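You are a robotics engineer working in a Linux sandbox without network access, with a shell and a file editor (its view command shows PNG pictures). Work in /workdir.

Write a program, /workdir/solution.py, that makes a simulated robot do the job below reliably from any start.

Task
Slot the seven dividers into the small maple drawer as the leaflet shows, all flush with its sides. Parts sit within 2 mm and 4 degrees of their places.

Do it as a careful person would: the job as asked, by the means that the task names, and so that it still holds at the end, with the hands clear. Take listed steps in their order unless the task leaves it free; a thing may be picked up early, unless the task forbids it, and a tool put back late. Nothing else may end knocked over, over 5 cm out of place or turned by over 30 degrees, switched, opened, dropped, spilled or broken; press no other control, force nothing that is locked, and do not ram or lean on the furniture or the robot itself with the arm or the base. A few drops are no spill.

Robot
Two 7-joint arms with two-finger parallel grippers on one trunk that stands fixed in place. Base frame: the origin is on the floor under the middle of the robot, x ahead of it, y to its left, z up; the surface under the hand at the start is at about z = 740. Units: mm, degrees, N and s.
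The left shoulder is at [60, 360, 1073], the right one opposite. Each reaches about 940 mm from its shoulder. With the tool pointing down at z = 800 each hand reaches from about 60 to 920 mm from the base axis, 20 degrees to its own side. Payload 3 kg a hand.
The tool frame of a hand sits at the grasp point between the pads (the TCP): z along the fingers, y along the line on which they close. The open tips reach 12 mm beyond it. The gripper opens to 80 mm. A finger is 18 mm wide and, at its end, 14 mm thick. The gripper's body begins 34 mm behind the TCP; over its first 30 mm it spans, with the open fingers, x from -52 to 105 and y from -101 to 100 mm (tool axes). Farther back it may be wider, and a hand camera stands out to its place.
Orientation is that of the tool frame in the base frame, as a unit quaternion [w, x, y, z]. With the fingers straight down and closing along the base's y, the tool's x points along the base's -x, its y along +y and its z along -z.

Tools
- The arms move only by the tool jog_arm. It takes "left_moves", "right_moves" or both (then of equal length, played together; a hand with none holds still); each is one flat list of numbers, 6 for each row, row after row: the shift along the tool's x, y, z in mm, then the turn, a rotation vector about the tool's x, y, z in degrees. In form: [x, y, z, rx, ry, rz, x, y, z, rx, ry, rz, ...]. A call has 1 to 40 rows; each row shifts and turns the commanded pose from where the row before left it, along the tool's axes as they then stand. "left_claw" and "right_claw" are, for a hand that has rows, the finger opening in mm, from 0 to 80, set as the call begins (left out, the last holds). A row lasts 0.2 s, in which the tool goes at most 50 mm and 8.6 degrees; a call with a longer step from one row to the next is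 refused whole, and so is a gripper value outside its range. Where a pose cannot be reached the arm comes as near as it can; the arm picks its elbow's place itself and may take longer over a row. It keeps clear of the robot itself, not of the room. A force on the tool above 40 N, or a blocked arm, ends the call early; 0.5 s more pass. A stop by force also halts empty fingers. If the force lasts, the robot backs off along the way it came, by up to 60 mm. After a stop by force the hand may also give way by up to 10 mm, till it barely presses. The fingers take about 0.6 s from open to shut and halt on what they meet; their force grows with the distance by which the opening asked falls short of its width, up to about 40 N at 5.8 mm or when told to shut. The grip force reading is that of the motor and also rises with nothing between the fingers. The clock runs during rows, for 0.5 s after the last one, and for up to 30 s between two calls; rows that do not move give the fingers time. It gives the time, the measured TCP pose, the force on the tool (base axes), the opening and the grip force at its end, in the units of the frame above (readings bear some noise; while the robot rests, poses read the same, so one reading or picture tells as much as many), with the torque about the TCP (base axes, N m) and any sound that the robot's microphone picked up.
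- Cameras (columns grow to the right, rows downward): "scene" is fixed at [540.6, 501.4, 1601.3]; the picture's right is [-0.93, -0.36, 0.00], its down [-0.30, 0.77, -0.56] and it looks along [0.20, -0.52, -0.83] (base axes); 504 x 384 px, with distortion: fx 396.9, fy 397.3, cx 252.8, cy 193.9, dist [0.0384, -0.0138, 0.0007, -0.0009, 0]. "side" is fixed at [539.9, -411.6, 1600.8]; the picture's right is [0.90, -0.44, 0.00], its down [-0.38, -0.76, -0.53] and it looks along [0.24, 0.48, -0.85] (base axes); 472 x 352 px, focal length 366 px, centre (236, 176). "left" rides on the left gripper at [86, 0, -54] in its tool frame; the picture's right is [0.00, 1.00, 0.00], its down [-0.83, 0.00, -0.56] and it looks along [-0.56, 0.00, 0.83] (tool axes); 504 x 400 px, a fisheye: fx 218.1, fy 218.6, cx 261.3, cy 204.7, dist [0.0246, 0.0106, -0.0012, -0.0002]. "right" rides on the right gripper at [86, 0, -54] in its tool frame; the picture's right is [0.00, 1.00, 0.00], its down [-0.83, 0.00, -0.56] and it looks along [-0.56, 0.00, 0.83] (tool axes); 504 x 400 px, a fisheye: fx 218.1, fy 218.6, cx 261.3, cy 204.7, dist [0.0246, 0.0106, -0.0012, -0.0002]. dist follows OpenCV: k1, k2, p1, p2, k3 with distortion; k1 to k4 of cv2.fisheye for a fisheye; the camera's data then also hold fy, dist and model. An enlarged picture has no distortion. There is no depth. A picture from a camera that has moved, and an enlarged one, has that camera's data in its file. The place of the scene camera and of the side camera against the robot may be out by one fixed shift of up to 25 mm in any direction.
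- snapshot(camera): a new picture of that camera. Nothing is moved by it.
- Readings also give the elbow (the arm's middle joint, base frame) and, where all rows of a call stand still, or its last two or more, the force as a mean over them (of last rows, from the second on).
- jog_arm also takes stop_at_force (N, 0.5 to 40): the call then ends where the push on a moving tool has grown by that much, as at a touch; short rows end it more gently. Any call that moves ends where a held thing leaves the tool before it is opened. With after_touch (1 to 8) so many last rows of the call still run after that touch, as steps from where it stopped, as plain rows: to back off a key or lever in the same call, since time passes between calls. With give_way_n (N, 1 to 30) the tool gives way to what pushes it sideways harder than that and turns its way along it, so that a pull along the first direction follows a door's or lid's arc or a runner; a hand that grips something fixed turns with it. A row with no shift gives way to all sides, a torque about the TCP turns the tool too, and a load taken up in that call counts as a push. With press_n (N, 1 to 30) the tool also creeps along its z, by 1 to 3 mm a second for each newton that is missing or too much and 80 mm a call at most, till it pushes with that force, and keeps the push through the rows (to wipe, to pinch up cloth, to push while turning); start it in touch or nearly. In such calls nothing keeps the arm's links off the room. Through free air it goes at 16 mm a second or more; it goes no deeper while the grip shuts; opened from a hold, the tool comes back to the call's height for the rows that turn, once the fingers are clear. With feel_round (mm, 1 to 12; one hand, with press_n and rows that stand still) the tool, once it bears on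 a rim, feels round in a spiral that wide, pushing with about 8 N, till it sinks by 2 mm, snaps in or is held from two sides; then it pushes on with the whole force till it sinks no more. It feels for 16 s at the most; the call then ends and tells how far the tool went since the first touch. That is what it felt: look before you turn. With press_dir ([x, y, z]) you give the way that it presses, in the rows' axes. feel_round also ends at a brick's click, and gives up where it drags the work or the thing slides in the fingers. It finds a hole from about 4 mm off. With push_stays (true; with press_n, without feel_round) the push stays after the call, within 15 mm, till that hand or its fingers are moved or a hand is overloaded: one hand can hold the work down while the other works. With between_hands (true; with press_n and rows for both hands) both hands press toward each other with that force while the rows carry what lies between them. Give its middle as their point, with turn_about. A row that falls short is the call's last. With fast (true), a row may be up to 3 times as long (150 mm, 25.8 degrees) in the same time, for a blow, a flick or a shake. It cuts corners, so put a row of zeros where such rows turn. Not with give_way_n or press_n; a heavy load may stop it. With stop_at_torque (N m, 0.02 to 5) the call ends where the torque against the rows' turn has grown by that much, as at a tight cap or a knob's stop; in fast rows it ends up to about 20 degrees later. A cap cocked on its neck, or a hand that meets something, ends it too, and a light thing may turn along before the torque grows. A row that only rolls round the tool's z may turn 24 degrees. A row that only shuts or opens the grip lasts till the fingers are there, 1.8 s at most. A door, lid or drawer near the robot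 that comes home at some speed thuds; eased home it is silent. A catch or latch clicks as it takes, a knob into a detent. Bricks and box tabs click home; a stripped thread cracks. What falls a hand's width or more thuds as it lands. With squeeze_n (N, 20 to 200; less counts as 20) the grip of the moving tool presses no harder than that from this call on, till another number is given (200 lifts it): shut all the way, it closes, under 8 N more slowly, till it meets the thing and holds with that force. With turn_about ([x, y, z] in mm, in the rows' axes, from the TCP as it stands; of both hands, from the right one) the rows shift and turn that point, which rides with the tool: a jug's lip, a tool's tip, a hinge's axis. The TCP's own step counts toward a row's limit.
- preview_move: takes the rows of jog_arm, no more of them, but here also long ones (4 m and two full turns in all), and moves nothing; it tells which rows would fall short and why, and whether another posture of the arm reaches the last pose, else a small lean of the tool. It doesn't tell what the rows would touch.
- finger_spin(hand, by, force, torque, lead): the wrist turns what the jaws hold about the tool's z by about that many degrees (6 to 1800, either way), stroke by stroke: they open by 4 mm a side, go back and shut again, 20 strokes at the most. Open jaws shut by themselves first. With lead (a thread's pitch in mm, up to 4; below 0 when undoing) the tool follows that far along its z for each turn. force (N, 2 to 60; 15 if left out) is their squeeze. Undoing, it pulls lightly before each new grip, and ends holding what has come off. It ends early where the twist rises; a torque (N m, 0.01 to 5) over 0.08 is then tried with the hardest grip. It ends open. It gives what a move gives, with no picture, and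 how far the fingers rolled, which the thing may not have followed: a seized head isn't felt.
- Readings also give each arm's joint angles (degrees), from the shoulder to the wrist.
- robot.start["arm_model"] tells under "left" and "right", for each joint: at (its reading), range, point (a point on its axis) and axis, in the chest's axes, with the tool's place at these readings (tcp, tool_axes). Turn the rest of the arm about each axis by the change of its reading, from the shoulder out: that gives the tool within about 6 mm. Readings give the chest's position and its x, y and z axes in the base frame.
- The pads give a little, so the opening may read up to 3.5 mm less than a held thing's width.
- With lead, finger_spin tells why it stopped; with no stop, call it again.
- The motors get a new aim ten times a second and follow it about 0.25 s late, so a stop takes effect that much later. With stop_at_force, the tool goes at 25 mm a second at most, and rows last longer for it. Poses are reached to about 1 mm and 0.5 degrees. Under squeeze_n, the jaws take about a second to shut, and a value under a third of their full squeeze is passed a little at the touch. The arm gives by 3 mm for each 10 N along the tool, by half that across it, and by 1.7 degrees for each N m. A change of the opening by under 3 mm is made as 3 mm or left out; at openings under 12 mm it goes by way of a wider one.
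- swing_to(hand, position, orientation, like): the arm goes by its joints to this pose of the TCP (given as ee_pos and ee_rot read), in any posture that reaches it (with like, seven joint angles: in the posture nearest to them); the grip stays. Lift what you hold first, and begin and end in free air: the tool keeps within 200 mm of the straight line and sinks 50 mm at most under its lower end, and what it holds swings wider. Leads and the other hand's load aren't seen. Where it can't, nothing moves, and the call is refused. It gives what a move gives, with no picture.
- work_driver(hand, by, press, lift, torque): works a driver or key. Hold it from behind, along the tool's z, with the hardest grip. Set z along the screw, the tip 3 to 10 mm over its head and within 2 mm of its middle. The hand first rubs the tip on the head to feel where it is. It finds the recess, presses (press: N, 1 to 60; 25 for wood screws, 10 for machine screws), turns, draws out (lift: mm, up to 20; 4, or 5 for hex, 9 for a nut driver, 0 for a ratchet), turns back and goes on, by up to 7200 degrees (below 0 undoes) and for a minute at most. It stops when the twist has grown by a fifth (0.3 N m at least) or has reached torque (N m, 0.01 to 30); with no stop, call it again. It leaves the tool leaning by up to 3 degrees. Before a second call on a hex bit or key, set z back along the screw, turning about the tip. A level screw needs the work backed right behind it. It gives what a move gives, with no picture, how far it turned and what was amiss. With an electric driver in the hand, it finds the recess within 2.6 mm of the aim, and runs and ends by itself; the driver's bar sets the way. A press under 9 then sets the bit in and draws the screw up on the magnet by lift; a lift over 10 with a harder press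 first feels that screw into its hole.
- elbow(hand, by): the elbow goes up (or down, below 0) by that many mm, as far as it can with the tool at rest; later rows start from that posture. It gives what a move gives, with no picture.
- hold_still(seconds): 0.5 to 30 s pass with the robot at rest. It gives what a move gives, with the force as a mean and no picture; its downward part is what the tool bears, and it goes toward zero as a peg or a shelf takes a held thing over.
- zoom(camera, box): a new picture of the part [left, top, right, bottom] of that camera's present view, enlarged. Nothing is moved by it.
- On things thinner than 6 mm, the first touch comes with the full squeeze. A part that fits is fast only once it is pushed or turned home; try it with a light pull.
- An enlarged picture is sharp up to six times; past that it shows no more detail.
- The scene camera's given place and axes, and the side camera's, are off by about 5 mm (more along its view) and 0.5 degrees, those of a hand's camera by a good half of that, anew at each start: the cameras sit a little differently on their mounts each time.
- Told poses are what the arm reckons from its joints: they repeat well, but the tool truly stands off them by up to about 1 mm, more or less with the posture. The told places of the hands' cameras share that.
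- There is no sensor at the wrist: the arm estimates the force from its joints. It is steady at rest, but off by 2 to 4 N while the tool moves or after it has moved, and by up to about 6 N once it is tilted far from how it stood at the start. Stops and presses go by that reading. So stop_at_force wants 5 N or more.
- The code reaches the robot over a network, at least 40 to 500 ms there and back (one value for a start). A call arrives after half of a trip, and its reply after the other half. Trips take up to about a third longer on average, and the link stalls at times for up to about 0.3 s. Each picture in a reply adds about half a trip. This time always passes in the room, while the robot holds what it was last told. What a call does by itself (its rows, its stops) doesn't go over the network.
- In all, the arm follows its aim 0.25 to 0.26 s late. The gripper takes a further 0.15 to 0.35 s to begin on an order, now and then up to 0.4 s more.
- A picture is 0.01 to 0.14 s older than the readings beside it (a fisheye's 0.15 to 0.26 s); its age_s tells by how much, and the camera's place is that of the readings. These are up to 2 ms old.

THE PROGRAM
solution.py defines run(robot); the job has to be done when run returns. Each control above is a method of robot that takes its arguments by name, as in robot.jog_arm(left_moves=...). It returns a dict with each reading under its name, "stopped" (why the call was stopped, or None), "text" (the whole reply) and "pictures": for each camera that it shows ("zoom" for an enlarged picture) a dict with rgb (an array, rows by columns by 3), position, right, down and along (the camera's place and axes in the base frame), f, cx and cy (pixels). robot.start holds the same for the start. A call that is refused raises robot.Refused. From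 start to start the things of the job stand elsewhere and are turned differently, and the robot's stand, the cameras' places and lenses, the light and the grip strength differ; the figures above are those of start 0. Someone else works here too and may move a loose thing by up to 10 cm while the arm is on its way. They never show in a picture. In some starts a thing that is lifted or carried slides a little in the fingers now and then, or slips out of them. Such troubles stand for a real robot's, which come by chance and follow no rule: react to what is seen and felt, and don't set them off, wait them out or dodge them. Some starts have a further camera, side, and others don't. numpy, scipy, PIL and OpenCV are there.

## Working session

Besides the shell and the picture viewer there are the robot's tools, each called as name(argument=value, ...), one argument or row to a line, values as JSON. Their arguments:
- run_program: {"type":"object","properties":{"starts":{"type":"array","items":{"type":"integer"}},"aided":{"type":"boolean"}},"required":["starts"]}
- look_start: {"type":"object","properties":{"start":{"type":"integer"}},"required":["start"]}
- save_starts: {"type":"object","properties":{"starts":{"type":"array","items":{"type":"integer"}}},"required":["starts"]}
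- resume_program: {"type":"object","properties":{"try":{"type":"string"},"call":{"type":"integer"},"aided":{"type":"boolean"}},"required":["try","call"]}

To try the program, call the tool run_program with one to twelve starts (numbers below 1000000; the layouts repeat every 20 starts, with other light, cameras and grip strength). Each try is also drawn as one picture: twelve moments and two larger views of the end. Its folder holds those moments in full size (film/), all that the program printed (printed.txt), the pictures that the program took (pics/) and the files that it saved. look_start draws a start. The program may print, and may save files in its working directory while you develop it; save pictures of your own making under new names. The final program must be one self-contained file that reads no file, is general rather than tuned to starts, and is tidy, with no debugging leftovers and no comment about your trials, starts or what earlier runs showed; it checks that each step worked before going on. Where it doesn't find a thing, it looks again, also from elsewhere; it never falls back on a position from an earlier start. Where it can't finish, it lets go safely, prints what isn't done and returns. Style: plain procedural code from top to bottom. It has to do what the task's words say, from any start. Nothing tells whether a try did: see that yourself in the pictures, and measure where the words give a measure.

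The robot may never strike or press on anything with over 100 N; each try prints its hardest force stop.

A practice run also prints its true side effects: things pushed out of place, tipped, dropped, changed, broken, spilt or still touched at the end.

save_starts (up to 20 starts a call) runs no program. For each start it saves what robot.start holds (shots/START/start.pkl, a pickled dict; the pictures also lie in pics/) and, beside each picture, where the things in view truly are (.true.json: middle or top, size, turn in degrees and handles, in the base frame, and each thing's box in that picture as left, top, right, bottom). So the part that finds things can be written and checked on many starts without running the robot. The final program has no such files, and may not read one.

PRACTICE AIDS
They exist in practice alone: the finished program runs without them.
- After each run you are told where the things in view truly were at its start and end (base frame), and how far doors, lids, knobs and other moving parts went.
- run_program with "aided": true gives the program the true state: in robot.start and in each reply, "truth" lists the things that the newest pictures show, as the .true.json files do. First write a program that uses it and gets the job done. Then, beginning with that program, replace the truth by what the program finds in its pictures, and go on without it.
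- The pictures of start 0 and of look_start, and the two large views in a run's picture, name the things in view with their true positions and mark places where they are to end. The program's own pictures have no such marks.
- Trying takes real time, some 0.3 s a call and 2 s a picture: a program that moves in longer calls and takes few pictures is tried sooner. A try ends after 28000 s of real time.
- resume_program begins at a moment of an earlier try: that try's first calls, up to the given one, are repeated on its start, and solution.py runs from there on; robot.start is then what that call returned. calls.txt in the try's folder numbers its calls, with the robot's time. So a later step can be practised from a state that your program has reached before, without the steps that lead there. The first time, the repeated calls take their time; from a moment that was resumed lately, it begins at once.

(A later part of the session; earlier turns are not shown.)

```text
#########################################################################################################################################################################################################################################################################################################################################################################################################################################################################################################################################################################################################################################################################################################################################################################################################################################################################################################################################################################################################################################################################################################################################################################################################################################################################################################################################################################################################################################################################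############################################################################################################################################################################################################################################################################################################################################################################################################################################################################################################################################################################################################################################################################################################################################################################################################################################################################################################################################################################################################################################################
stats {'enter': 4, 'entered': 4, 'search': 3} real 745 cpu 69

start 26: the program ran to its end; ended at 678 s after 323 calls; force stops 0; side effects: none; picture: runs/016_start26/film.png
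truly, at the start (base frame, mm): small maple drawer middle [737.0, 89.0, 782.0], turned -94.0 degrees; cross divider middle [728.0, 318.0, 773.0], turned 1.0 degrees; long divider middle [727.0, 373.0, 773.0], turned 1.0 degrees; long divider middle [745.0, -165.0, 773.0], turned 0.0 degrees; cross divider middle [745.0, -110.0, 773.0], turned 0.0 degrees; short divider middle [666.0, 427.0, 773.0], turned 1.0 degrees; short divider middle [685.0, -220.0, 773.0], turned 0.0 degrees; short divider middle [805.0, -220.0, 773.0], turned 0.0 degrees; left divider board middle [727.0, 373.0, 751.0], turned -89.0 degrees; right divider board middle [745.0, -165.0, 751.0], turned -90.0 degrees
truly, at the end (base frame, mm): small maple drawer middle [722.0, 86.0, 782.0], turned -94.0 degrees; cross divider middle [794.0, 81.0, 775.0], turned 86.0 degrees; long divider middle [746.0, 130.0, 775.0], turned -4.0 degrees; long divider middle [740.0, 40.0, 775.0], turned -4.0 degrees; cross divider middle [692.0, 88.0, 775.0], turned 86.0 degrees; short divider middle [748.0, 167.0, 775.0], turned -94.0 degrees; short divider middle [832.0, 80.0, 775.0], turned -4.0 degrees; short divider middle [738.0, 3.0, 775.0], turned 86.0 degrees; left divider board middle [727.0, 373.0, 751.0], turned -89.0 degrees
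################################################################################################################################################################################################################################################################################################################################################################################################################################################################################################################################################################################################################################################################################################################################################################################################################################################################################################################################################################################################################################################################################################################################################################################################################################################################################################################################################################################################################################################################################################################################################################################################################################################################################################################################################################################################################################################################################################################################################################################################################################################################################################################################################################################################################################################################################################################################################################################################################################################################################################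####################################
stats {'enter': 7, 'entered': 7, 'search': 3} real 1067 cpu 69

start 27: the program ran to its end; ended at 351 s after 174 calls; force stops 0; side effects: none; picture: runs/016_start27/film.png
truly, at the start (base frame, mm): small maple drawer middle [681.0, 166.0, 782.0], turned -94.0 degrees; cross divider middle [695.0, 360.0, 773.0], turned 0.0 degrees; long divider middle [695.0, 415.0, 773.0], turned 0.0 degrees; long divider middle [696.0, -115.0, 773.0], turned -3.0 degrees; cross divider middle [699.0, -61.0, 773.0], turned -3.0 degrees; short divider middle [635.0, 470.0, 773.0], turned 0.0 degrees; short divider middle [634.0, -167.0, 773.0], turned -3.0 degrees; short divider middle [754.0, -173.0, 773.0], turned -3.0 degrees; left divider board middle [695.0, 415.0, 751.0], turned -90.0 degrees; right divider board middle [696.0, -115.0, 751.0], turned -93.0 degrees
truly, at the end (base frame, mm): small maple drawer middle [665.0, 166.0, 782.0], turned -94.0 degrees; cross divider middle [738.0, 161.0, 775.0], turned -94.0 degrees; long divider middle [690.0, 210.0, 775.0], turned -4.0 degrees; long divider middle [683.0, 120.0, 775.0], turned -4.0 degrees; cross divider middle [719.0, -2.0, 744.0], turned -3.0 degrees; short divider middle [635.0, 470.0, 773.0], turned 0.0 degrees; short divider middle [634.0, -168.0, 773.0], turned -3.0 degrees; short divider middle [754.0, -173.0, 773.0], turned -3.0 degrees; left divider board middle [695.0, 415.0, 751.0], turned -90.0 degrees
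################################################################################################################################################################################################################################################################################################################################################################################################################################################################################################################################################################################################################################################################################################################################################################################################################################################################################################################################################################################################################################################################################################################################################################################################################################################################################################################################################################################################################################################################################################################################################################################################################################################################################################################################################################################################################################################################################################################################################################################################################################################################################################################################################################################################################################################################################################################################################################################################################################################################################################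#####################################
stats {'enter': 3, 'entered': 3, 'search': 2} real 557 cpu 50

start 28: the program ran to its end; ended at 981 s after 449 calls; force stops 0; side effects: none; picture: runs/016_start28/film.png
truly, at the start (base frame, mm): small maple drawer middle [751.0, -41.0, 782.0], turned -177.0 degrees; cross divider middle [795.0, 160.0, 773.0], turned 0.0 degrees; long divider middle [795.0, 215.0, 773.0], turned 0.0 degrees; long divider middle [781.0, -307.0, 773.0], turned 0.0 degrees; cross divider middle [782.0, -252.0, 773.0], turned 0.0 degrees; short divider middle [735.0, 270.0, 773.0], turned 0.0 degrees; short divider middle [721.0, -361.0, 773.0], turned 0.0 degrees; short divider middle [841.0, -362.0, 773.0], turned 0.0 degrees; left divider board middle [795.0, 215.0, 751.0], turned -90.0 degrees; right divider board middle [781.0, -307.0, 751.0], turned -90.0 degrees
truly, at the end (base frame, mm): 
###########################################################################################################################################################################################################################################################################################################################################################################################################################################################################################################################################################################################################################################################################################################################################################################################################################################################################################################################################################################################################################################################################################################################################################################################################################################################################################################################################################################################################################################################################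########################################################################################################################################################################################################################################################################################################################################################################################################################################################################################################################################################################################################################################################################################################################################################################################################################################################################################################################################################################################################################################################
stats {'enter': 7, 'entered': 7, 'search': 7} real 1430 cpu 110

start 29: the program ran to its end; ended at 582 s after 284 calls; force stops 0; side effects: none; picture: runs/016_start29/film.png
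truly, at the start (base frame, mm): small maple drawer middle [688.0, 45.0, 782.0], turned -98.0 degrees; cross divider middle [694.0, 264.0, 773.0], turned 0.0 degrees; long divider middle [693.0, 319.0, 773.0], turned 0.0 degrees; long divider middle [693.0, -220.0, 773.0], turned 2.0 degrees; cross divider middle [691.0, -165.0, 773.0], turned 2.0 degrees; short divider middle [633.0, 374.0, 773.0], turned 0.0 degrees; short divider middle [635.0, -277.0, 773.0], turned 2.0 degrees; short divider middle [755.0, -273.0, 773.0], turned 2.0 degrees; right divider board middle [693.0, -220.0, 751.0], turned -88.0 degrees; left divider board middle [693.0, 319.0, 751.0], turned -90.0 degrees
truly, at the end (base frame, mm): small maple drawer middle [674.0, 48.0, 782.0], turned -98.0 degrees; cross divider middle [746.0, 37.0, 775.0], turned -98.0 degrees; long divider middle [702.0, 89.0, 775.0], turned -8.0 degrees; long divider middle [689.0, 0.0, 775.0], turned -8.0 degrees; cross divider middle [645.0, 52.0, 775.0], turned 82.0 degrees; short divider middle [708.0, 126.0, 775.0], turned -98.0 degrees; short divider middle [783.0, 32.0, 775.0], turned -8.0 degrees; short divider middle [684.0, -37.0, 775.0], turned 81.0 degrees; left divider board middle [693.0, 319.0, 751.0], turned -90.0 degrees; right divider board middle [693.0, -219.0, 751.0], turned -88.0 degrees
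################################################################################################################################################################################################################################################################################################################################################################################################################################################################################################################################################################################################################################################################################################################################################################################################################################################################################################################################################################################################################################################################################################################################################################################################################################################################################################################################################################################################################################################################################################################################################################################################################################################################################################################################################################################################################################################################################################################################################################################################################################################################################################################################################################################################################################################################################################################################################################################################################################################################################################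#####################################
stats {'enter': 7, 'entered': 7, 'search': 2} real 954 cpu 62

start 30: the program ran to its end; ended at 643 s after 299 calls; force stops 0; side effects: none; picture: runs/016_start30/film.png
truly, at the start (base frame, mm): small maple drawer middle [757.0, 58.0, 782.0], turned -90.0 degrees; cross divider middle [736.0, 254.0, 773.0], turned 4.0 degrees; long divider middle [733.0, 309.0, 773.0], turned 4.0 degrees; long divider middle [725.0, -187.0, 773.0], turned 0.0 degrees; cross divider middle [726.0, -132.0, 773.0], turned 0.0 degrees; short divider middle [669.0, 360.0, 773.0], turned 4.0 degrees; short divider middle [665.0, -242.0, 773.0], turned 0.0 degrees; short divider middle [785.0, -243.0, 773.0], turned 0.0 degrees; left divider board middle [733.0, 309.0, 751.0], turned -86.0 degrees; right divider board middle [725.0, -187.0, 751.0], turned -90.0 degrees
truly, at the end (base frame, mm): small maple drawer middle [742.0, 57.0, 782.0], turned -90.0 degrees; cross divider middle [814.0, 57.0, 775.0], turned -90.0 degrees; long divider middle [763.0, 102.0, 775.0], turned 0.0 degrees; long divider middle [763.0, 12.0, 775.0], turned 0.0 degrees; cross divider middle [712.0, 57.0, 775.0], turned 90.0 degrees; short divider middle [763.0, 140.0, 775.0], turned -90.0 degrees; short divider middle [852.0, 57.0, 775.0], turned 0.0 degrees; short divider middle [763.0, -25.0, 775.0], turned 90.0 degrees; left divider board middle [733.0, 309.0, 751.0], turned -86.0 degrees
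################################################################################################################################################################################################################################################################################################################################################################################################################################################################################################################################################################################################################################################################################################################################################################################################################################################################################################################################################################################################################################################################################################################################################################################################################################################################################################################################################################################################################################################################################################################################################################################################################################################################################################################################################################################################################################################################################################################################################################################################################################################################################################################################################################################################################################################################################################################################################################################################################################################################################################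####################################
stats {'enter': 7, 'entered': 7, 'search': 3} real 1019 cpu 68

start 58: the program ran to its end; ended at 678 s after 348 calls; force stops 0; side effects: none; picture: runs/016_start58/film.png
truly, at the start (base frame, mm): small maple drawer middle [605.0, 115.0, 782.0], turned -89.0 degrees; cross divider middle [595.0, 310.0, 773.0], turned 0.0 degrees; long divider middle [595.0, 365.0, 773.0], turned 0.0 degrees; long divider middle [579.0, -160.0, 773.0], turned 3.0 degrees; cross divider middle [576.0, -105.0, 773.0], turned 3.0 degrees; short divider middle [535.0, 420.0, 773.0], turned 0.0 degrees; short divider middle [522.0, -219.0, 773.0], turned 3.0 degrees; short divider middle [642.0, -211.0, 773.0], turned 3.0 degrees; left divider board middle [595.0, 365.0, 751.0], turned -90.0 degrees; right divider board middle [579.0, -160.0, 751.0], turned -87.0 degrees
truly, at the end (base frame, mm): small maple drawer middle [590.0, 114.0, 782.0], turned -89.0 degrees; cross divider middle [662.0, 115.0, 775.0], turned -89.0 degrees; long divider middle [610.0, 159.0, 775.0], turned 1.0 degrees; long divider middle [612.0, 69.0, 775.0], turned 1.0 degrees; cross divider middle [560.0, 113.0, 775.0], turned -89.0 degrees; short divider middle [699.0, 116.0, 775.0], turned 1.0 degrees; short divider middle [610.0, 196.0, 775.0], turned 91.0 degrees; short divider middle [613.0, 32.0, 775.0], turned 91.0 degrees; left divider board middle [595.0, 365.0, 751.0], turned -90.0 degrees; right divider board middle [579.0, -161.0, 751.0], turned -86.0 degrees
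################################################################################################################################################################################################################################################################################################################################################################################################################################################################################################################################################################################################################################################################################################################################################################################################################################################################################################################################################################################################################################################################################################################################################################################################################################################################################################################################################################################################################################################################################################################################################################################################################################################################################################################################################################################################################################################################################################################################################################################################################################################################################################################################################################################################################################################################################################################################################################################################################################################################################################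####################################
stats {'enter': 9, 'entered': 7, 'search': 4} real 1114 cpu 74
```

```bash
cd /workdir && for s in 20 21 22 23 24 25; do echo "=== $s"; grep -E '!!|found|choice|closed|find_held|handed|aside|^A |Not done|All seven|DROPS' runs/016_start$s/printed.txt | cut -c1-260; done
```

```text
=== 20
   v6 t=34.9 left seen left board 0.71/763 searched d [-34.06  -9.19   1.01  -4.2 ] at [787.61 299.8  801.53  -4.2 ] !! MOVED
   v12 t=72.6 right seen right board 0.66/858 searched d [-26.44  18.54   0.36  -2.36] at [ 795.27 -211.81  800.93   -2.36] !! MOVED
DROPS AT {1, 6}
!! DROP long 0.01 13 16 t=170.4 v28 call 71
!! search t=175.3 v28 call 74 left long last [616.62  81.85 891.25  -4.93  -1.83   1.95]
   found True t=194.8 v33 call 85 [ 611.02   79.5   807.95   -4.19 -125.48  125.06] seated False rel seat [  -5.39    3.32    4.21   -6.7  -124.12  124.01]
   choice ('right', 'w 55.0 open 69.0 cost 24 hold at [ 78.  -11.  -27.5] z [ 0.  1. -0.] x [-1.  0. -0.]', 'passes', 1)
   closed t=222.9 v33 call 92 right w 55.0 open 69.0 cost 24 hold at [ 78.  -11.  -27.5] z [ 0.  1. -0.] x [-1.  0. -0.] reads 54.0 F [ 1.3  0.3 -0.9] J [30, 42, 17, 98, -16, 42, -122]
!! hand_over t=229.3 v33 call 95 right
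   find_held t=242.6 v35 call 100 m 0.78/347 change [-0.23 -0.93  0.1   1.17 -0.65 -0.02]
   closed t=251.3 v35 call 104 left w 9.0 open 28 cost 0 hold at [  0.   0. -10.] z [ 0.  0. -1.] x [-1.  0. -0.] reads 8.8 F [ 0.2 -1.3  2.9] J [2, 17, 24, 115, 50, 50, -20]
   handed True left t=259.8 v35 call 109 J [2, 17, 24, 115, 50, 50, -20] [-12, -24, -5, 153, -3, 51, -14]
   H v49 t=322.6 x 3.0 y [ 0.5 -0.1] z [27.5 37.4] F [ 1.4 -0.2 -1.4] | grip [ 1.26  0.95  9.85 -0.49  0.03] m 0.89 s 0.95 !! SLID | drawer 0.76/1020 d [ 0.02  1.3  -0.26 -0.1 ] | miss [ 0.2  0.5  0.1 -0.  -0.   0.2]
   H v61 t=378.8 x 3.1 y [-0.1 -0.5] z [27.9 35.8] F [ 3.4  1.6 -1.2] | grip [ 0.87  0.79  9.22 -0.21  0.11] m 0.96 s 0.64 !! SLID | drawer 0.76/1287 d [-0.86 -0.02 -0.2   0.07] | miss [-0.2 -0.1 -0.1 -0.2  0.   0.2]
   H v85 t=494.3 x 1.8 y [-0.2 -0.1] z [30.  38.5] F [ 0.8  0.1 -2.2] | grip [13.34  0.82 10.42 -0.39 -0.06] m 0.94 s 0.83 !! SLID | drawer 0.80/1116 d [-0.23  0.61 -0.49 -0.15] | miss [-0.2 -0.3 -0.6  0.  -0.1  0. ]
     v91 t=516.4 x 1.8 y [-0.5 -0.4] z [-54.6 -51.1] F [-1.7  1.8  6.4] | grip [12.07  0.87 11.84 -3.23  0.03] m 1.00 s 0.89 !! SLID | drawer 0.82/323 d [-0.36  0.09  0.16  0.09] | miss [-0.1  0.  -2.8  0.1 -0.1 -0.1]
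   !! NOT seat-check t=557.5 v101 call 249 short m 0.75 s 0.39 n 84 d [ 0.63  0.44  1.48 -0.05 -1.53  0.01] drawer drawer 0.77/924 d [ 0.23 -0.4  -0.25  0.02]
!! search t=557.5 v101 call 249 right short last [620.99 -46.54 804.92   1.16  -1.38  92.97]
   found True t=579.9 v106 call 260 [622.67 -43.87 748.44 123.82 129.49  -0.41] seated False rel seat [  3.2   -0.58 -54.68 179.58  -0.68  -1.35]
   choice ('left', 'w 9.0 open 28 cost 0 hold at [  0.  -0. -45.] z [-0.  0.  1.] x [1. 0. 0.]', 'passes', 0)
   closed t=602.4 v106 call 267 left w 9.0 open 28 cost 0 hold at [  0.  -0. -45.] z [-0.  0.  1.] x [1. 0. 0.] reads 9.0 F [ 1.1 -0.1  2.7] J [22, 47, 15, 92, -16, 42, -43]
   H v108 t=611.4 x -1.4 y [-0.1 -0.4] z [27.8 35.7] F [0.9 0.4 1.1] | grip [ 3.72  0.03 10.33 -0.02  0.06] m 0.97 s 0.86 !! SLID | drawer 0.77/1295 d [-0.35 -0.54  0.45  0.11] | miss [ 0.1  0.2 -0.2  0.1 -0.1  0.1]
!! DROP short 0.3 11 17 t=664.3 v118 call 298
!! search t=668.3 v118 call 301 right short last [ 710.18   35.13  919.1   -10.22    7.09 -176.7 ]
   found True t=686.8 v123 call 312 [695.26 -36.41 835.98 -60.04  10.8  169.07] seated False rel seat [14.89 75.32 32.87  8.12 38.79 -3.13]
   choice ('right', 'w 9.0 open 28 cost 0 hold at [  0.   0. -10.] z [ 0.  0. -1.] x [-1.  0. -0.]', 'passes', 0)
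   closed t=709.6 v123 call 319 right w 9.0 open 28 cost 0 hold at [  0.   0. -10.] z [ 0.  0. -1.] x [-1.  0. -0.] reads 9.0 F [-2.6 -0.3 -3.2] J [25, 42, 2, 99, -79, 24, -83]
   H v125 t=723.7 x 2.2 y [-0.3 -0.1] z [27.2 36.1] F [ 0.1 -2.7 -0.2] | grip [ 0.88  0.83 10.09  0.76 -0.07] m 0.96 s 0.88 !! SLID | drawer 0.74/1191 d [-0.05  0.45  0.11  0.01] | miss [ 0.3 -0.1  0.4 -0.   0.  -0.1]
All seven dividers are in.
=== 21
   v6 t=33.9 left seen left board 0.60/840 searched d [-30.49  11.83   1.38 -10.13] at [577.79 211.36 800.59 -10.13] !! MOVED
   v12 t=70.0 right seen right board 0.72/848 searched d [-13.45  26.39   0.97  -0.1 ] at [ 594.47 -314.3   801.84   -0.1 ] !! MOVED
DROPS AT {0, 1}
   !! t=86.7 left stopped in row 4 (left hand): the held thing left the tool; the commanded pose is now the measured one F [-0.6  0.4 -0.8] w 0.0 at [568.3 157.7 895.4]
!! search t=86.7 v14 call 36 left cross up last [567.91 157.78 904.84   0.11   0.16 170.36]
   found True t=104.9 v19 call 47 [568.25 157.17 800.77   0.72   0.15  -9.63] seated False rel seat [227.06  93.96  -1.76   0.52  -0.5  -98.97]
   choice ('left', 'w 9.0 open 28 cost 0 hold at [  0.   0. -10.] z [ 0.  0. -1.] x [-1.  0. -0.]', 'passes', 0)
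   closed t=123.4 v19 call 53 left w 9.0 open 28 cost 0 hold at [  0.   0. -10.] z [ 0.  0. -1.] x [-1.  0. -0.] reads 8.8 F [-0.9 -0.7 -1.6] J [15, 29, 6, 126, -9, 26, 18]
   H v21 t=133.5 x 0.3 y [-0.7  0.9] z [29.5 34.6] F [-2.   0.1 -3.1] | grip [ 1.14  0.01 10.11 -0.61  0.14] m 0.67 s 0.49 !! SLID | drawer 0.81/894 d [-0.19  0.02  0.45  0.01] | miss [ 0.1 -0.  -0.3  0.1 -0.1 -0.2]
!! DROP long 0.56 2 15 t=178.4 v31 call 83
!! search t=182.2 v31 call 86 left long last [579.95 192.   919.26  -0.56  -0.18  -9.06]
   found True t=200.0 v36 call 97 [578.31 210.96 800.47  -0.22   0.23  -9.86] seated False rel seat [-33.3  236.19  -1.52  -0.21   0.12  -9.2 ]
   choice ('left', 'w 9.0 open 28 cost 0 hold at [  0.   0. -10.] z [ 0.  0. -1.] x [-1.  0. -0.]', 'passes', 0)
   closed t=218.5 v36 call 103 left w 9.0 open 28 cost 0 hold at [  0.   0. -10.] z [ 0.  0. -1.] x [-1.  0. -0.] reads 8.8 F [-2.   1.2 -1.4] J [8, 28, 7, 128, -8, 25, 12]
   !! t=434.4 right stopped in row 6 (right hand): the held thing left the tool; the commanded pose is now the measured one F [ 1.3  0.6 -2.6] w 0.0 at [ 655.3 -369.5  814.8]
   !! not taken 0.0 20.7 [-0.31  0.    9.55  0.   -0.    0.  ]
!! search t=434.4 v84 call 216 right short last [ 654.99 -369.5   824.35    0.     -0.      0.34]
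   found True t=453.2 v89 call 227 [ 655.18 -371.51  746.52  177.79    0.75   -0.29] seated False rel seat [-219.51  -51.4   -57.25  127.09 -125.38   -2.65]
   choice ('right', 'w 9.0 open 28 cost 0 hold at [  0.  -0. -45.] z [0. 0. 1.] x [-1.  0.  0.]', 'passes', 0)
   closed t=468.9 v89 call 233 right w 9.0 open 28 cost 0 hold at [  0.  -0. -45.] z [0. 0. 1.] x [-1.  0.  0.] reads 9.0 F [1.  2.1 0.8] J [-4, 34, 3, 116, -8, 30, 5]
   H v91 t=479.4 x 3.7 y [0.7 0.6] z [29.2 37. ] F [-0.5 -0.1 -0.5] | grip [ 0.86  0.84 10.61  0.27 -0.03] m 0.97 s 0.93 !! SLID | drawer 0.84/1154 d [-0.32 -0.89  0.24 -0.07] | miss [-0.1  0.1 -0.3  0.  -0.1  0.1]
   H v103 t=526.0 x 0.8 y [ 0.3 -0.3] z [27.4 35.9] F [-0.4 -1.5 -0.4] | grip [ 0.81  0.78  9.08  0.32 -0.13] m 0.96 s 0.97 !! SLID | drawer 0.74/1195 d [0.34 0.54 0.26 0.18] | miss [-0.3  0.  -0.5  0.1 -0.1  0.1]
All seven dividers are in.
=== 22
   v6 t=32.9 left seen left board 0.71/787 searched d [ -7.65 -26.07   0.75  -0.12] at [695.22 214.69 800.95  -0.12] !! MOVED
   v12 t=68.5 right seen right board 0.67/898 searched d [-18.3   11.04   0.82  -2.05] at [ 685.15 -289.12  801.2    -2.05] !! MOVED
DROPS AT {1, 4}
!! DROP long 0.27 4 14 t=150.3 v28 call 70
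!! search t=154.3 v28 call 73 left long last [674.76 118.39 919.13  -2.29  -1.17   0.11]
   found True t=171.9 v33 call 84 [694.27 215.08 801.01  -0.86  -0.01   0.19] seated False rel seat [ 39.03 199.17  -2.11  -0.82   0.04   0.25]
   choice ('left', 'w 9.0 open 28 cost 0 hold at [  0.   0. -10.] z [ 0.  0. -1.] x [-1.  0. -0.]', 'passes', 0)
   closed t=190.7 v33 call 90 left w 9.0 open 28 cost 0 hold at [  0.   0. -10.] z [ 0.  0. -1.] x [-1.  0. -0.] reads 9.0 F [-0.5  2.2  0.5] J [5, 41, 8, 103, -8, 36, 18]
!! DROP short 0.47 13 22 t=358.7 v69 call 177
!! search t=362.3 v69 call 180 left short last [647.23  81.92 918.54  -1.51  -7.51 -78.92]
   found True t=381.5 v74 call 191 [691.75 158.88 766.3  -79.99  49.15 -49.69] seated False rel seat [-106.07   37.39  -36.73  -88.18  -20.98   20.5 ]
   choice ('left', 'w 55.0 open 69.0 cost 19 hold at [-24.  -11.  -27.5] z [ 0.  1. -0.] x [-1.  0. -0.]', 'passes', 1)
   closed t=396.2 v74 call 197 left w 55.0 open 69.0 cost 19 hold at [-24.  -11.  -27.5] z [ 0.  1. -0.] x [-1.  0. -0.] reads 53.6 F [-0.8  1.6 -0.1] J [4, 40, 13, 108, -15, 33, -36]
!! hand_over t=402.2 v74 call 200 left
   find_held t=417.1 v76 call 205 m 0.80/95 change [ 1.97  0.46  0.12 -0.27  0.56  0.46]
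   closed t=424.1 v76 call 209 right w 9.0 open 28 cost 17 hold at [ 24.   0. -10.] z [ 0.  0. -1.] x [-1.  0. -0.] reads 9.0 F [-1.7 -3.4  0.8] J [37, 9, -8, 124, 67, 44, -202]
   handed True right t=435.3 v76 call 214 J [-86, -56, 64, 149, 52, 73, -57] [37, 9, -8, 124, 68, 44, -202]
!! put_aside t=435.3 v76 call 214 right grip [-24.     0.     9.97   0.     0.   180.  ] failures 0
   !! t=447.8 right stopped in row 11 (right hand): the force on the tool changed by as much as was asked; the commanded pose now lies on the row's line, as far along as  F [-1.  -3.3  2.4] w 9.0 at [ 634.3 -437.5  784.7]
   aside [ 609.56 -435.84  794.86    0.36   -0.    177.94] J [31, 30, -39, 120, 30, 39, -26]
!! search t=451.6 v76 call 220 right short last [ 609.56 -435.84  794.86    0.36   -0.    177.94]
   found True t=469.9 v81 call 231 [ 608.75 -435.55  795.63    0.03   -0.6   178.44] seated False rel seat [488.8  -46.76  -7.51  -0.49   0.29 -91.68]
   choice ('right', 'w 9.0 open 28 cost 0 hold at [  0.   0. -10.] z [-0.  0. -1.] x [ 1. -0. -0.]', 'passes', 0)
   closed t=485.1 v81 call 237 right w 9.0 open 28 cost 0 hold at [  0.   0. -10.] z [-0.  0. -1.] x [ 1. -0. -0.] reads 9.0 F [-1.4 -1.7  0.8] J [29, 37, -34, 123, 40, 33, -34]
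   H v83 t=495.5 x -0.7 y [-1.7 -1.7] z [26.6 34.8] F [ 1.  -1.1  3.1] | grip [1.14 0.8  9.34 0.13 0.21] m 0.97 s 0.82 !! SLID | drawer 0.74/1302 d [-0.   -1.05  0.98  0.1 ] | miss [-0.3  0.9 -0.6 -0.1 -0.  -0. ]
   H v95 t=542.3 x 2.1 y [0.7 0.9] z [28.  35.5] F [-1.4  0.4  1.1] | grip [ 0.38  0.77 10.36  0.36  0.14] m 0.96 s 0.93 !! SLID | drawer 0.82/1164 d [-0.57 -0.14  0.19 -0.06] | miss [ 0.   0.6  0.1  0.1 -0.1 -0. ]
All seven dividers are in.
=== 23
   v6 t=34.2 left seen left board 0.61/838 searched d [-12.89 -20.89   0.63  -1.17] at [742.37 315.8  800.36  -1.17] !! MOVED
   v12 t=71.0 right seen right board 0.77/856 searched d [-19.28 -12.8    0.91  -5.38] at [ 735.82 -215.81  800.19   -5.38] !! MOVED
DROPS AT {4, 6}
   !! t=181.8 left stopped in row 7 (left hand): the force on the tool changed by as much as was asked; the commanded pose now lies on the row's line, as far along as th F [-2.3  0.5 -0.9] w 8.6 at [596.3 114.6 831.3]
     v36 t=181.8 x -1.2 y [ 0.4 -0.4] z [ -2.4 -32.1] F [-2.3  0.5 -0.9] | grip [2.36 0.14 9.54 6.67 0.07] m 0.83 s 0.71 !! SLID | drawer 0.82/670 d [-2.94  0.14  0.19  0.3 ] | miss [ 0.  0.  0. -0. -0.  0.]
   !! t=189.3 left stopped in row 29 (left hand): the force on the tool changed by as much as was asked; the commanded pose now lies on the row's line, as far along as t F [-1.   0.9 -0.8] w 8.6 at [593.3 115.2 832.8]
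!! put_aside t=193.5 v38 call 85 left grip [ 3.35  0.13  9.43  0.02 13.45  0.22] failures 1
   !! t=202.4 left stopped in row 11 (left hand): the force on the tool changed by as much as was asked; the commanded pose now lies on the row's line, as far along as t F [-0.6  0.8  0.4] w 8.6 at [674.8 467.3 784.8]
   aside [675.85 467.41 794.76  -0.06  -0.1   -1.28] J [-18, 27, 8, 121, -1, 19, -12]
!! search t=206.5 v38 call 91 left long last [675.85 467.41 794.76  -0.06  -0.1   -1.28]
   found True t=225.9 v43 call 102 [674.62 467.55 794.82  -0.13   0.11  -1.35] seated False rel seat [ 83.27 352.43  -7.39  -0.1    0.02  -1.12]
   choice ('left', 'w 9.0 open 28 cost 0 hold at [  0.   0. -10.] z [ 0.  0. -1.] x [-1.  0. -0.]', 'passes', 0)
   closed t=245.5 v43 call 108 left w 9.0 open 28 cost 0 hold at [  0.   0. -10.] z [ 0.  0. -1.] x [-1.  0. -0.] reads 8.6 F [-2.1  0.1  3.4] J [-18, 38, 8, 109, -9, 33, -6]
   !! t=253.2 left stopped in row 3 (left hand): the held thing left the tool; the commanded pose is now the measured one F [-0.8  0.4  0.5] w 0.0 at [657.2 394.8 979.1]
   !! travel short left [590.43 119.39 879.35  -0.31] [ -68.85  266.12 -121.22   -3.96    1.53    0.49] 582
   H v43 t=253.2 !! FAIL x 66.2 y [280.  277.5] z [130.8 132.7] F [-0.8  0.4  0.5] | grip [ 3.35  0.13  9.43 13.45  0.22] m 0.88 s 0.61 | drawer 0.83/615 d [-2.63  0.64 -0.12  0.39] | miss [ 0.  0.  0. -0. -0. -0.]
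!! search t=253.2 v43 call 112 left long last [657.14 394.98 989.03  -1.03  -0.34  -0.8 ]
   found True t=271.8 v48 call 123 [ 672.31  444.98  739.91   -2.54 -179.88    0.3 ] seated False rel seat [ 79.7  330.07 -62.13   1.85 179.91  -0.22]
   choice ('left', 'w 9.0 open 28 cost 0 hold at [  0.  -0. -45.] z [-0.  0.  1.] x [1. 0. 0.]', 'passes', 0)
   closed t=291.8 v48 call 129 left w 9.0 open 28 cost 0 hold at [  0.  -0. -45.] z [-0.  0.  1.] x [1. 0. 0.] reads 8.6 F [-1.8  0.6  0.8] J [-18, 38, 10, 110, -10, 32, -3]
   H v62 t=360.1 x 2.6 y [ 1.2 -0.3] z [27.6 35.8] F [-0.7 -0.6  0.5] | grip [ 0.44  1.12 10.7  -0.38 -0.12] m 0.90 s 0.99 !! SLID | drawer 0.78/1020 d [-0.11  0.69 -0.54  0.07] | miss [-0.3 -0.   0.8 -0.1  0.3  0.1]
   H v74 t=414.9 x 4.0 y [0.5 0.2] z [27.3 36.3] F [-1.3 -0.6  0.3] | grip [0.72 1.01 9.85 0.25 0.03] m 0.95 s 0.78 !! SLID | drawer 0.73/1295 d [-0.77 -1.01  0.11 -0.05] | miss [-0.  -0.1  0.1 -0.2 -0.1  0.1]
!! DROP short 0.61 2 22 t=470.5 v84 call 216
!! search t=474.4 v84 call 219 left short last [680.03 364.64 917.52  -0.23  -0.09  -4.47]
   found True t=493.1 v89 call 230 [681.27 372.59 800.77   1.8    0.09  -1.06] seated False rel seat [-220.82   91.87   -1.44    1.45    1.49   89.28]
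   choice ('left', 'w 9.0 open 28 cost 0 hold at [  0.   0. -10.] z [ 0.  0. -1.] x [-1.  0. -0.]', 'passes', 0)
   closed t=509.2 v89 call 236 left w 9.0 open 28 cost 0 hold at [  0.   0. -10.] z [ 0.  0. -1.] x [-1.  0. -0.] reads 9.0 F [-1.5  1.4  0.4] J [-9, 37, 8, 110, -12, 33, 6]
   H v103 t=573.6 x 1.9 y [0.3 0.1] z [29.5 37.8] F [-0.7  0.2  0.4] | grip [ 0.33  1.03 10.95  0.19  0.  ] m 0.88 s 0.71 !! SLID | drawer 0.81/1194 d [-1.    0.64 -0.55  0.06] | miss [-0.2 -0.1  0.1 -0.1 -0.1  0.1]
!! DROP short 0.28 15 18 t=622.4 v113 call 293
!! search t=626.7 v113 call 296 right short last [679.65  66.3  888.67   9.83  -7.72 179.11]
   found True t=644.8 v118 call 307 [ 648.41   68.48  793.47   -8.73 -131.38   18.04] seated False rel seat [  27.43    2.41   -9.08 -151.44    9.69  -66.57]
   choice ('left', 'w 9.0 open 28 cost 27 hold at [  0.  -0. -45.] z [-0.5   0.    0.87] x [-0.87 -0.   -0.5 ]', 'passes', 0)
   closed t=668.9 v118 call 314 left w 9.0 open 28 cost 27 hold at [  0.  -0. -45.] z [-0.5   0.    0.87] x [-0.87 -0.   -0.5 ] reads 9.0 F [-0.7 -0.7 -0.6] J [-2, 53, 29, 82, -3, 62, -162]
!! put_aside t=675.0 v118 call 317 left grip [  -5.     -0.      8.59   46.59    0.   -173.87] failures 0
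   !! t=686.9 left stopped in row 12 (left hand): the force on the tool changed by as much as was asked; the commanded pose now lies on the row's line, as far along as t F [-0.9 -0.7  1.6] w 9.0 at [675.7 468.  784.7]
   aside [675.63 468.01 794.64  -0.32   0.11 179.31] J [-2, 47, -9, 78, 1, 85, -11]
!! search t=691.2 v118 call 323 left short last [675.63 468.01 794.64  -0.32   0.11 179.31]
   found True t=710.7 v123 call 334 [675.65 468.16 794.99  -0.39   0.68 179.23] seated False rel seat [   2.08 -398.32   -7.22    0.41    0.31   -0.51]
   choice ('left', 'w 9.0 open 28 cost 0 hold at [  0.   0. -10.] z [-0.  0. -1.] x [ 1. -0. -0.]', 'passes', 0)
   closed t=726.6 v123 call 340 left w 9.0 open 28 cost 0 hold at [  0.   0. -10.] z [-0.  0. -1.] x [ 1. -0. -0.] reads 9.0 F [-1.4  0.6  0.1] J [-6, 38, -4, 109, 6, 33, -15]
   H v125 t=737.0 x 1.4 y [0.5 0.2] z [27.6 36.1] F [-0.1  0.4 -0.7] | grip [ 1.08  0.23 10.05  0.58 -0.09] m 0.97 s 0.96 !! SLID | drawer 0.74/1208 d [ 0.29  0.56  0.68 -0.06] | miss [ 0.  -0.2 -0.4 -0.1 -0.   0.1]
All seven dividers are in.
=== 24
   v6 t=34.3 left seen left board 0.72/751 searched d [-22.73  15.     0.87   5.69] at [589.73 423.37 801.24   5.69] !! MOVED
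   v12 t=70.3 right seen right board 0.72/856 searched d [-17.34   8.42   0.55  -4.85] at [ 595.05 -122.51  799.13   -4.85] !! MOVED
DROPS AT {3, 6}
!! DROP cross down 0.61 13 20 t=247.9 v50 call 118
!! search t=251.6 v50 call 121 left cross down last [554.98 135.   916.99  -2.23  -5.61  93.49]
   found True t=271.0 v55 call 132 [624.31 117.02 808.02  57.09  85.83  85.74] seated False rel seat [-22.04 -63.52   4.44  89.14  14.99  14.97]
   choice ('left', 'w 55.0 open 69.0 cost 24 hold at [ 78.   11.  -27.5] z [-0. -1. -0.] x [ 1. -0.  0.]', 'passes', 1)
   closed t=290.6 v55 call 138 left w 55.0 open 69.0 cost 24 hold at [ 78.   11.  -27.5] z [-0. -1. -0.] x [ 1. -0.  0.] reads 54.0 F [-0.1  0.8  0.9] J [-7, 26, 25, 128, -22, 30, -32]
!! hand_over t=296.6 v55 call 141 left
   find_held t=306.8 v57 call 146 m 0.74/215 change [-0.96 -0.31 -0.08  0.62 -0.13 -0.38]
   closed t=314.7 v57 call 150 right w 9.0 open 28 cost 0 hold at [  0.   0. -10.] z [ 0.  0. -1.] x [-1.  0. -0.] reads 8.7 F [ 1.3 -1.4  0.3] J [30, 2, -2, 133, 57, 58, -32]
   handed True right t=325.4 v57 call 155 J [-67, -35, 50, 152, 32, 57, -41] [30, 2, -2, 132, 57, 59, -32]
   H v59 t=330.2 x 2.7 y [ 0.9 -0.6] z [27.7 37.6] F [ 0.3 -0.8 -1.2] | grip [ 1.03  0.78  8.88 -0.62 -0.3 ] m 0.92 s 0.66 !! SLID | drawer 0.81/1270 d [-0.45  0.67 -2.17  0.13] | miss [ 0.3 -0.1  0.4 -0.   0.1  0.1]
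!! DROP short 0.83 19 19 t=488.5 v93 call 238
!! search t=492.7 v93 call 241 left short last [ 702.81  149.99  888.65   -9.35   -7.91 -175.33]
   found True t=510.3 v98 call 252 [695.63 175.34 769.44 -85.96 -26.09 -19.49] seated False rel seat [   0.67  -31.68  -34.27   29.51 -110.2   111.8 ]
   choice None
A short divider lies where it can't be grasped.
Not done: these dividers are not in the drawer: short.
=== 25
   v6 t=31.9 left seen left board 0.72/843 searched d [-25.09  -8.16   1.02  -0.81] at [694.65 313.85 801.25  -0.81] !! MOVED
   v12 t=66.5 right seen right board 0.60/904 searched d [-31.95   9.65   0.96  -3.35] at [ 687.58 -208.98  800.19   -3.35] !! MOVED
DROPS AT {0, 4}
!! DROP cross up 0.07 4 21 t=83.2 v14 call 36
!! search t=87.1 v14 call 39 left cross up last [709.14 215.83 917.94  -1.3   -1.28 161.1 ]
   found True t=103.8 v19 call 50 [694.14 259.28 801.52  -0.67  -0.19  -0.82] seated False rel seat [208.43  64.98  -1.69  -0.62   0.57 -93.99]
   choice ('left', 'w 9.0 open 28 cost 0 hold at [  0.   0. -10.] z [ 0.  0. -1.] x [-1.  0. -0.]', 'passes', 0)
   closed t=122.3 v19 call 56 left w 9.0 open 28 cost 0 hold at [  0.   0. -10.] z [ 0.  0. -1.] x [-1.  0. -0.] reads 9.0 F [ 1.1  0.9 -0.2] J [2, 40, 7, 105, -7, 35, 12]
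   H v45 t=230.5 x 3.1 y [1.  0.1] z [28.1 38.3] F [ 0.5 -0.4 -0. ] | grip [ 0.41  1.   10.17 -0.35 -0.1 ] m 0.92 s 0.88 !! SLID | drawer 0.80/1006 d [-0.16  0.18 -1.03  0.16] | miss [-0.1 -0.1  0.1  0.1 -0.  -0. ]
!! DROP short 0.62 18 21 t=332.7 v67 call 169
!! search t=336.4 v67 call 172 left short last [705.63 136.86 888.65  -1.15  -8.98 -86.1 ]
   found True t=355.3 v72 call 183 [738.18 103.06 778.14  45.56  94.95 -91.26] seated False rel seat [ 31.82  24.53 -25.15 -28.04  86.87 -26.78]
   choice ('left', 'w 9.0 open 40 cost 48 hold at [-25.25   0.   -10.5 ] z [ 1.  0. -0.] x [-0.  0. -1.]', 'passes', 1)
   !! NOT closed t=377.2 v72 call 192 left w 9.0 open 40 cost 48 hold at [-25.25   0.   -10.5 ] z [ 1.  0. -0.] x [-0.  0. -1.] reads 40.3 F [ 0.3 -1.  -1.1] J [7, 52, 18, 70, -14, 65, -61]
!! search t=379.2 v72 call 194 left short last [738.18 103.06 778.14  45.56  94.95 -91.26]
   found False t=462.6 v93 call 237 [738.18 103.06 778.14  45.56  94.95 -91.26] seated False rel seat [ 32.16  30.54 -25.33 -27.37  87.14 -27.48]
A short divider was lost.
Not done: these dividers are not in the drawer: short, short, short.
```

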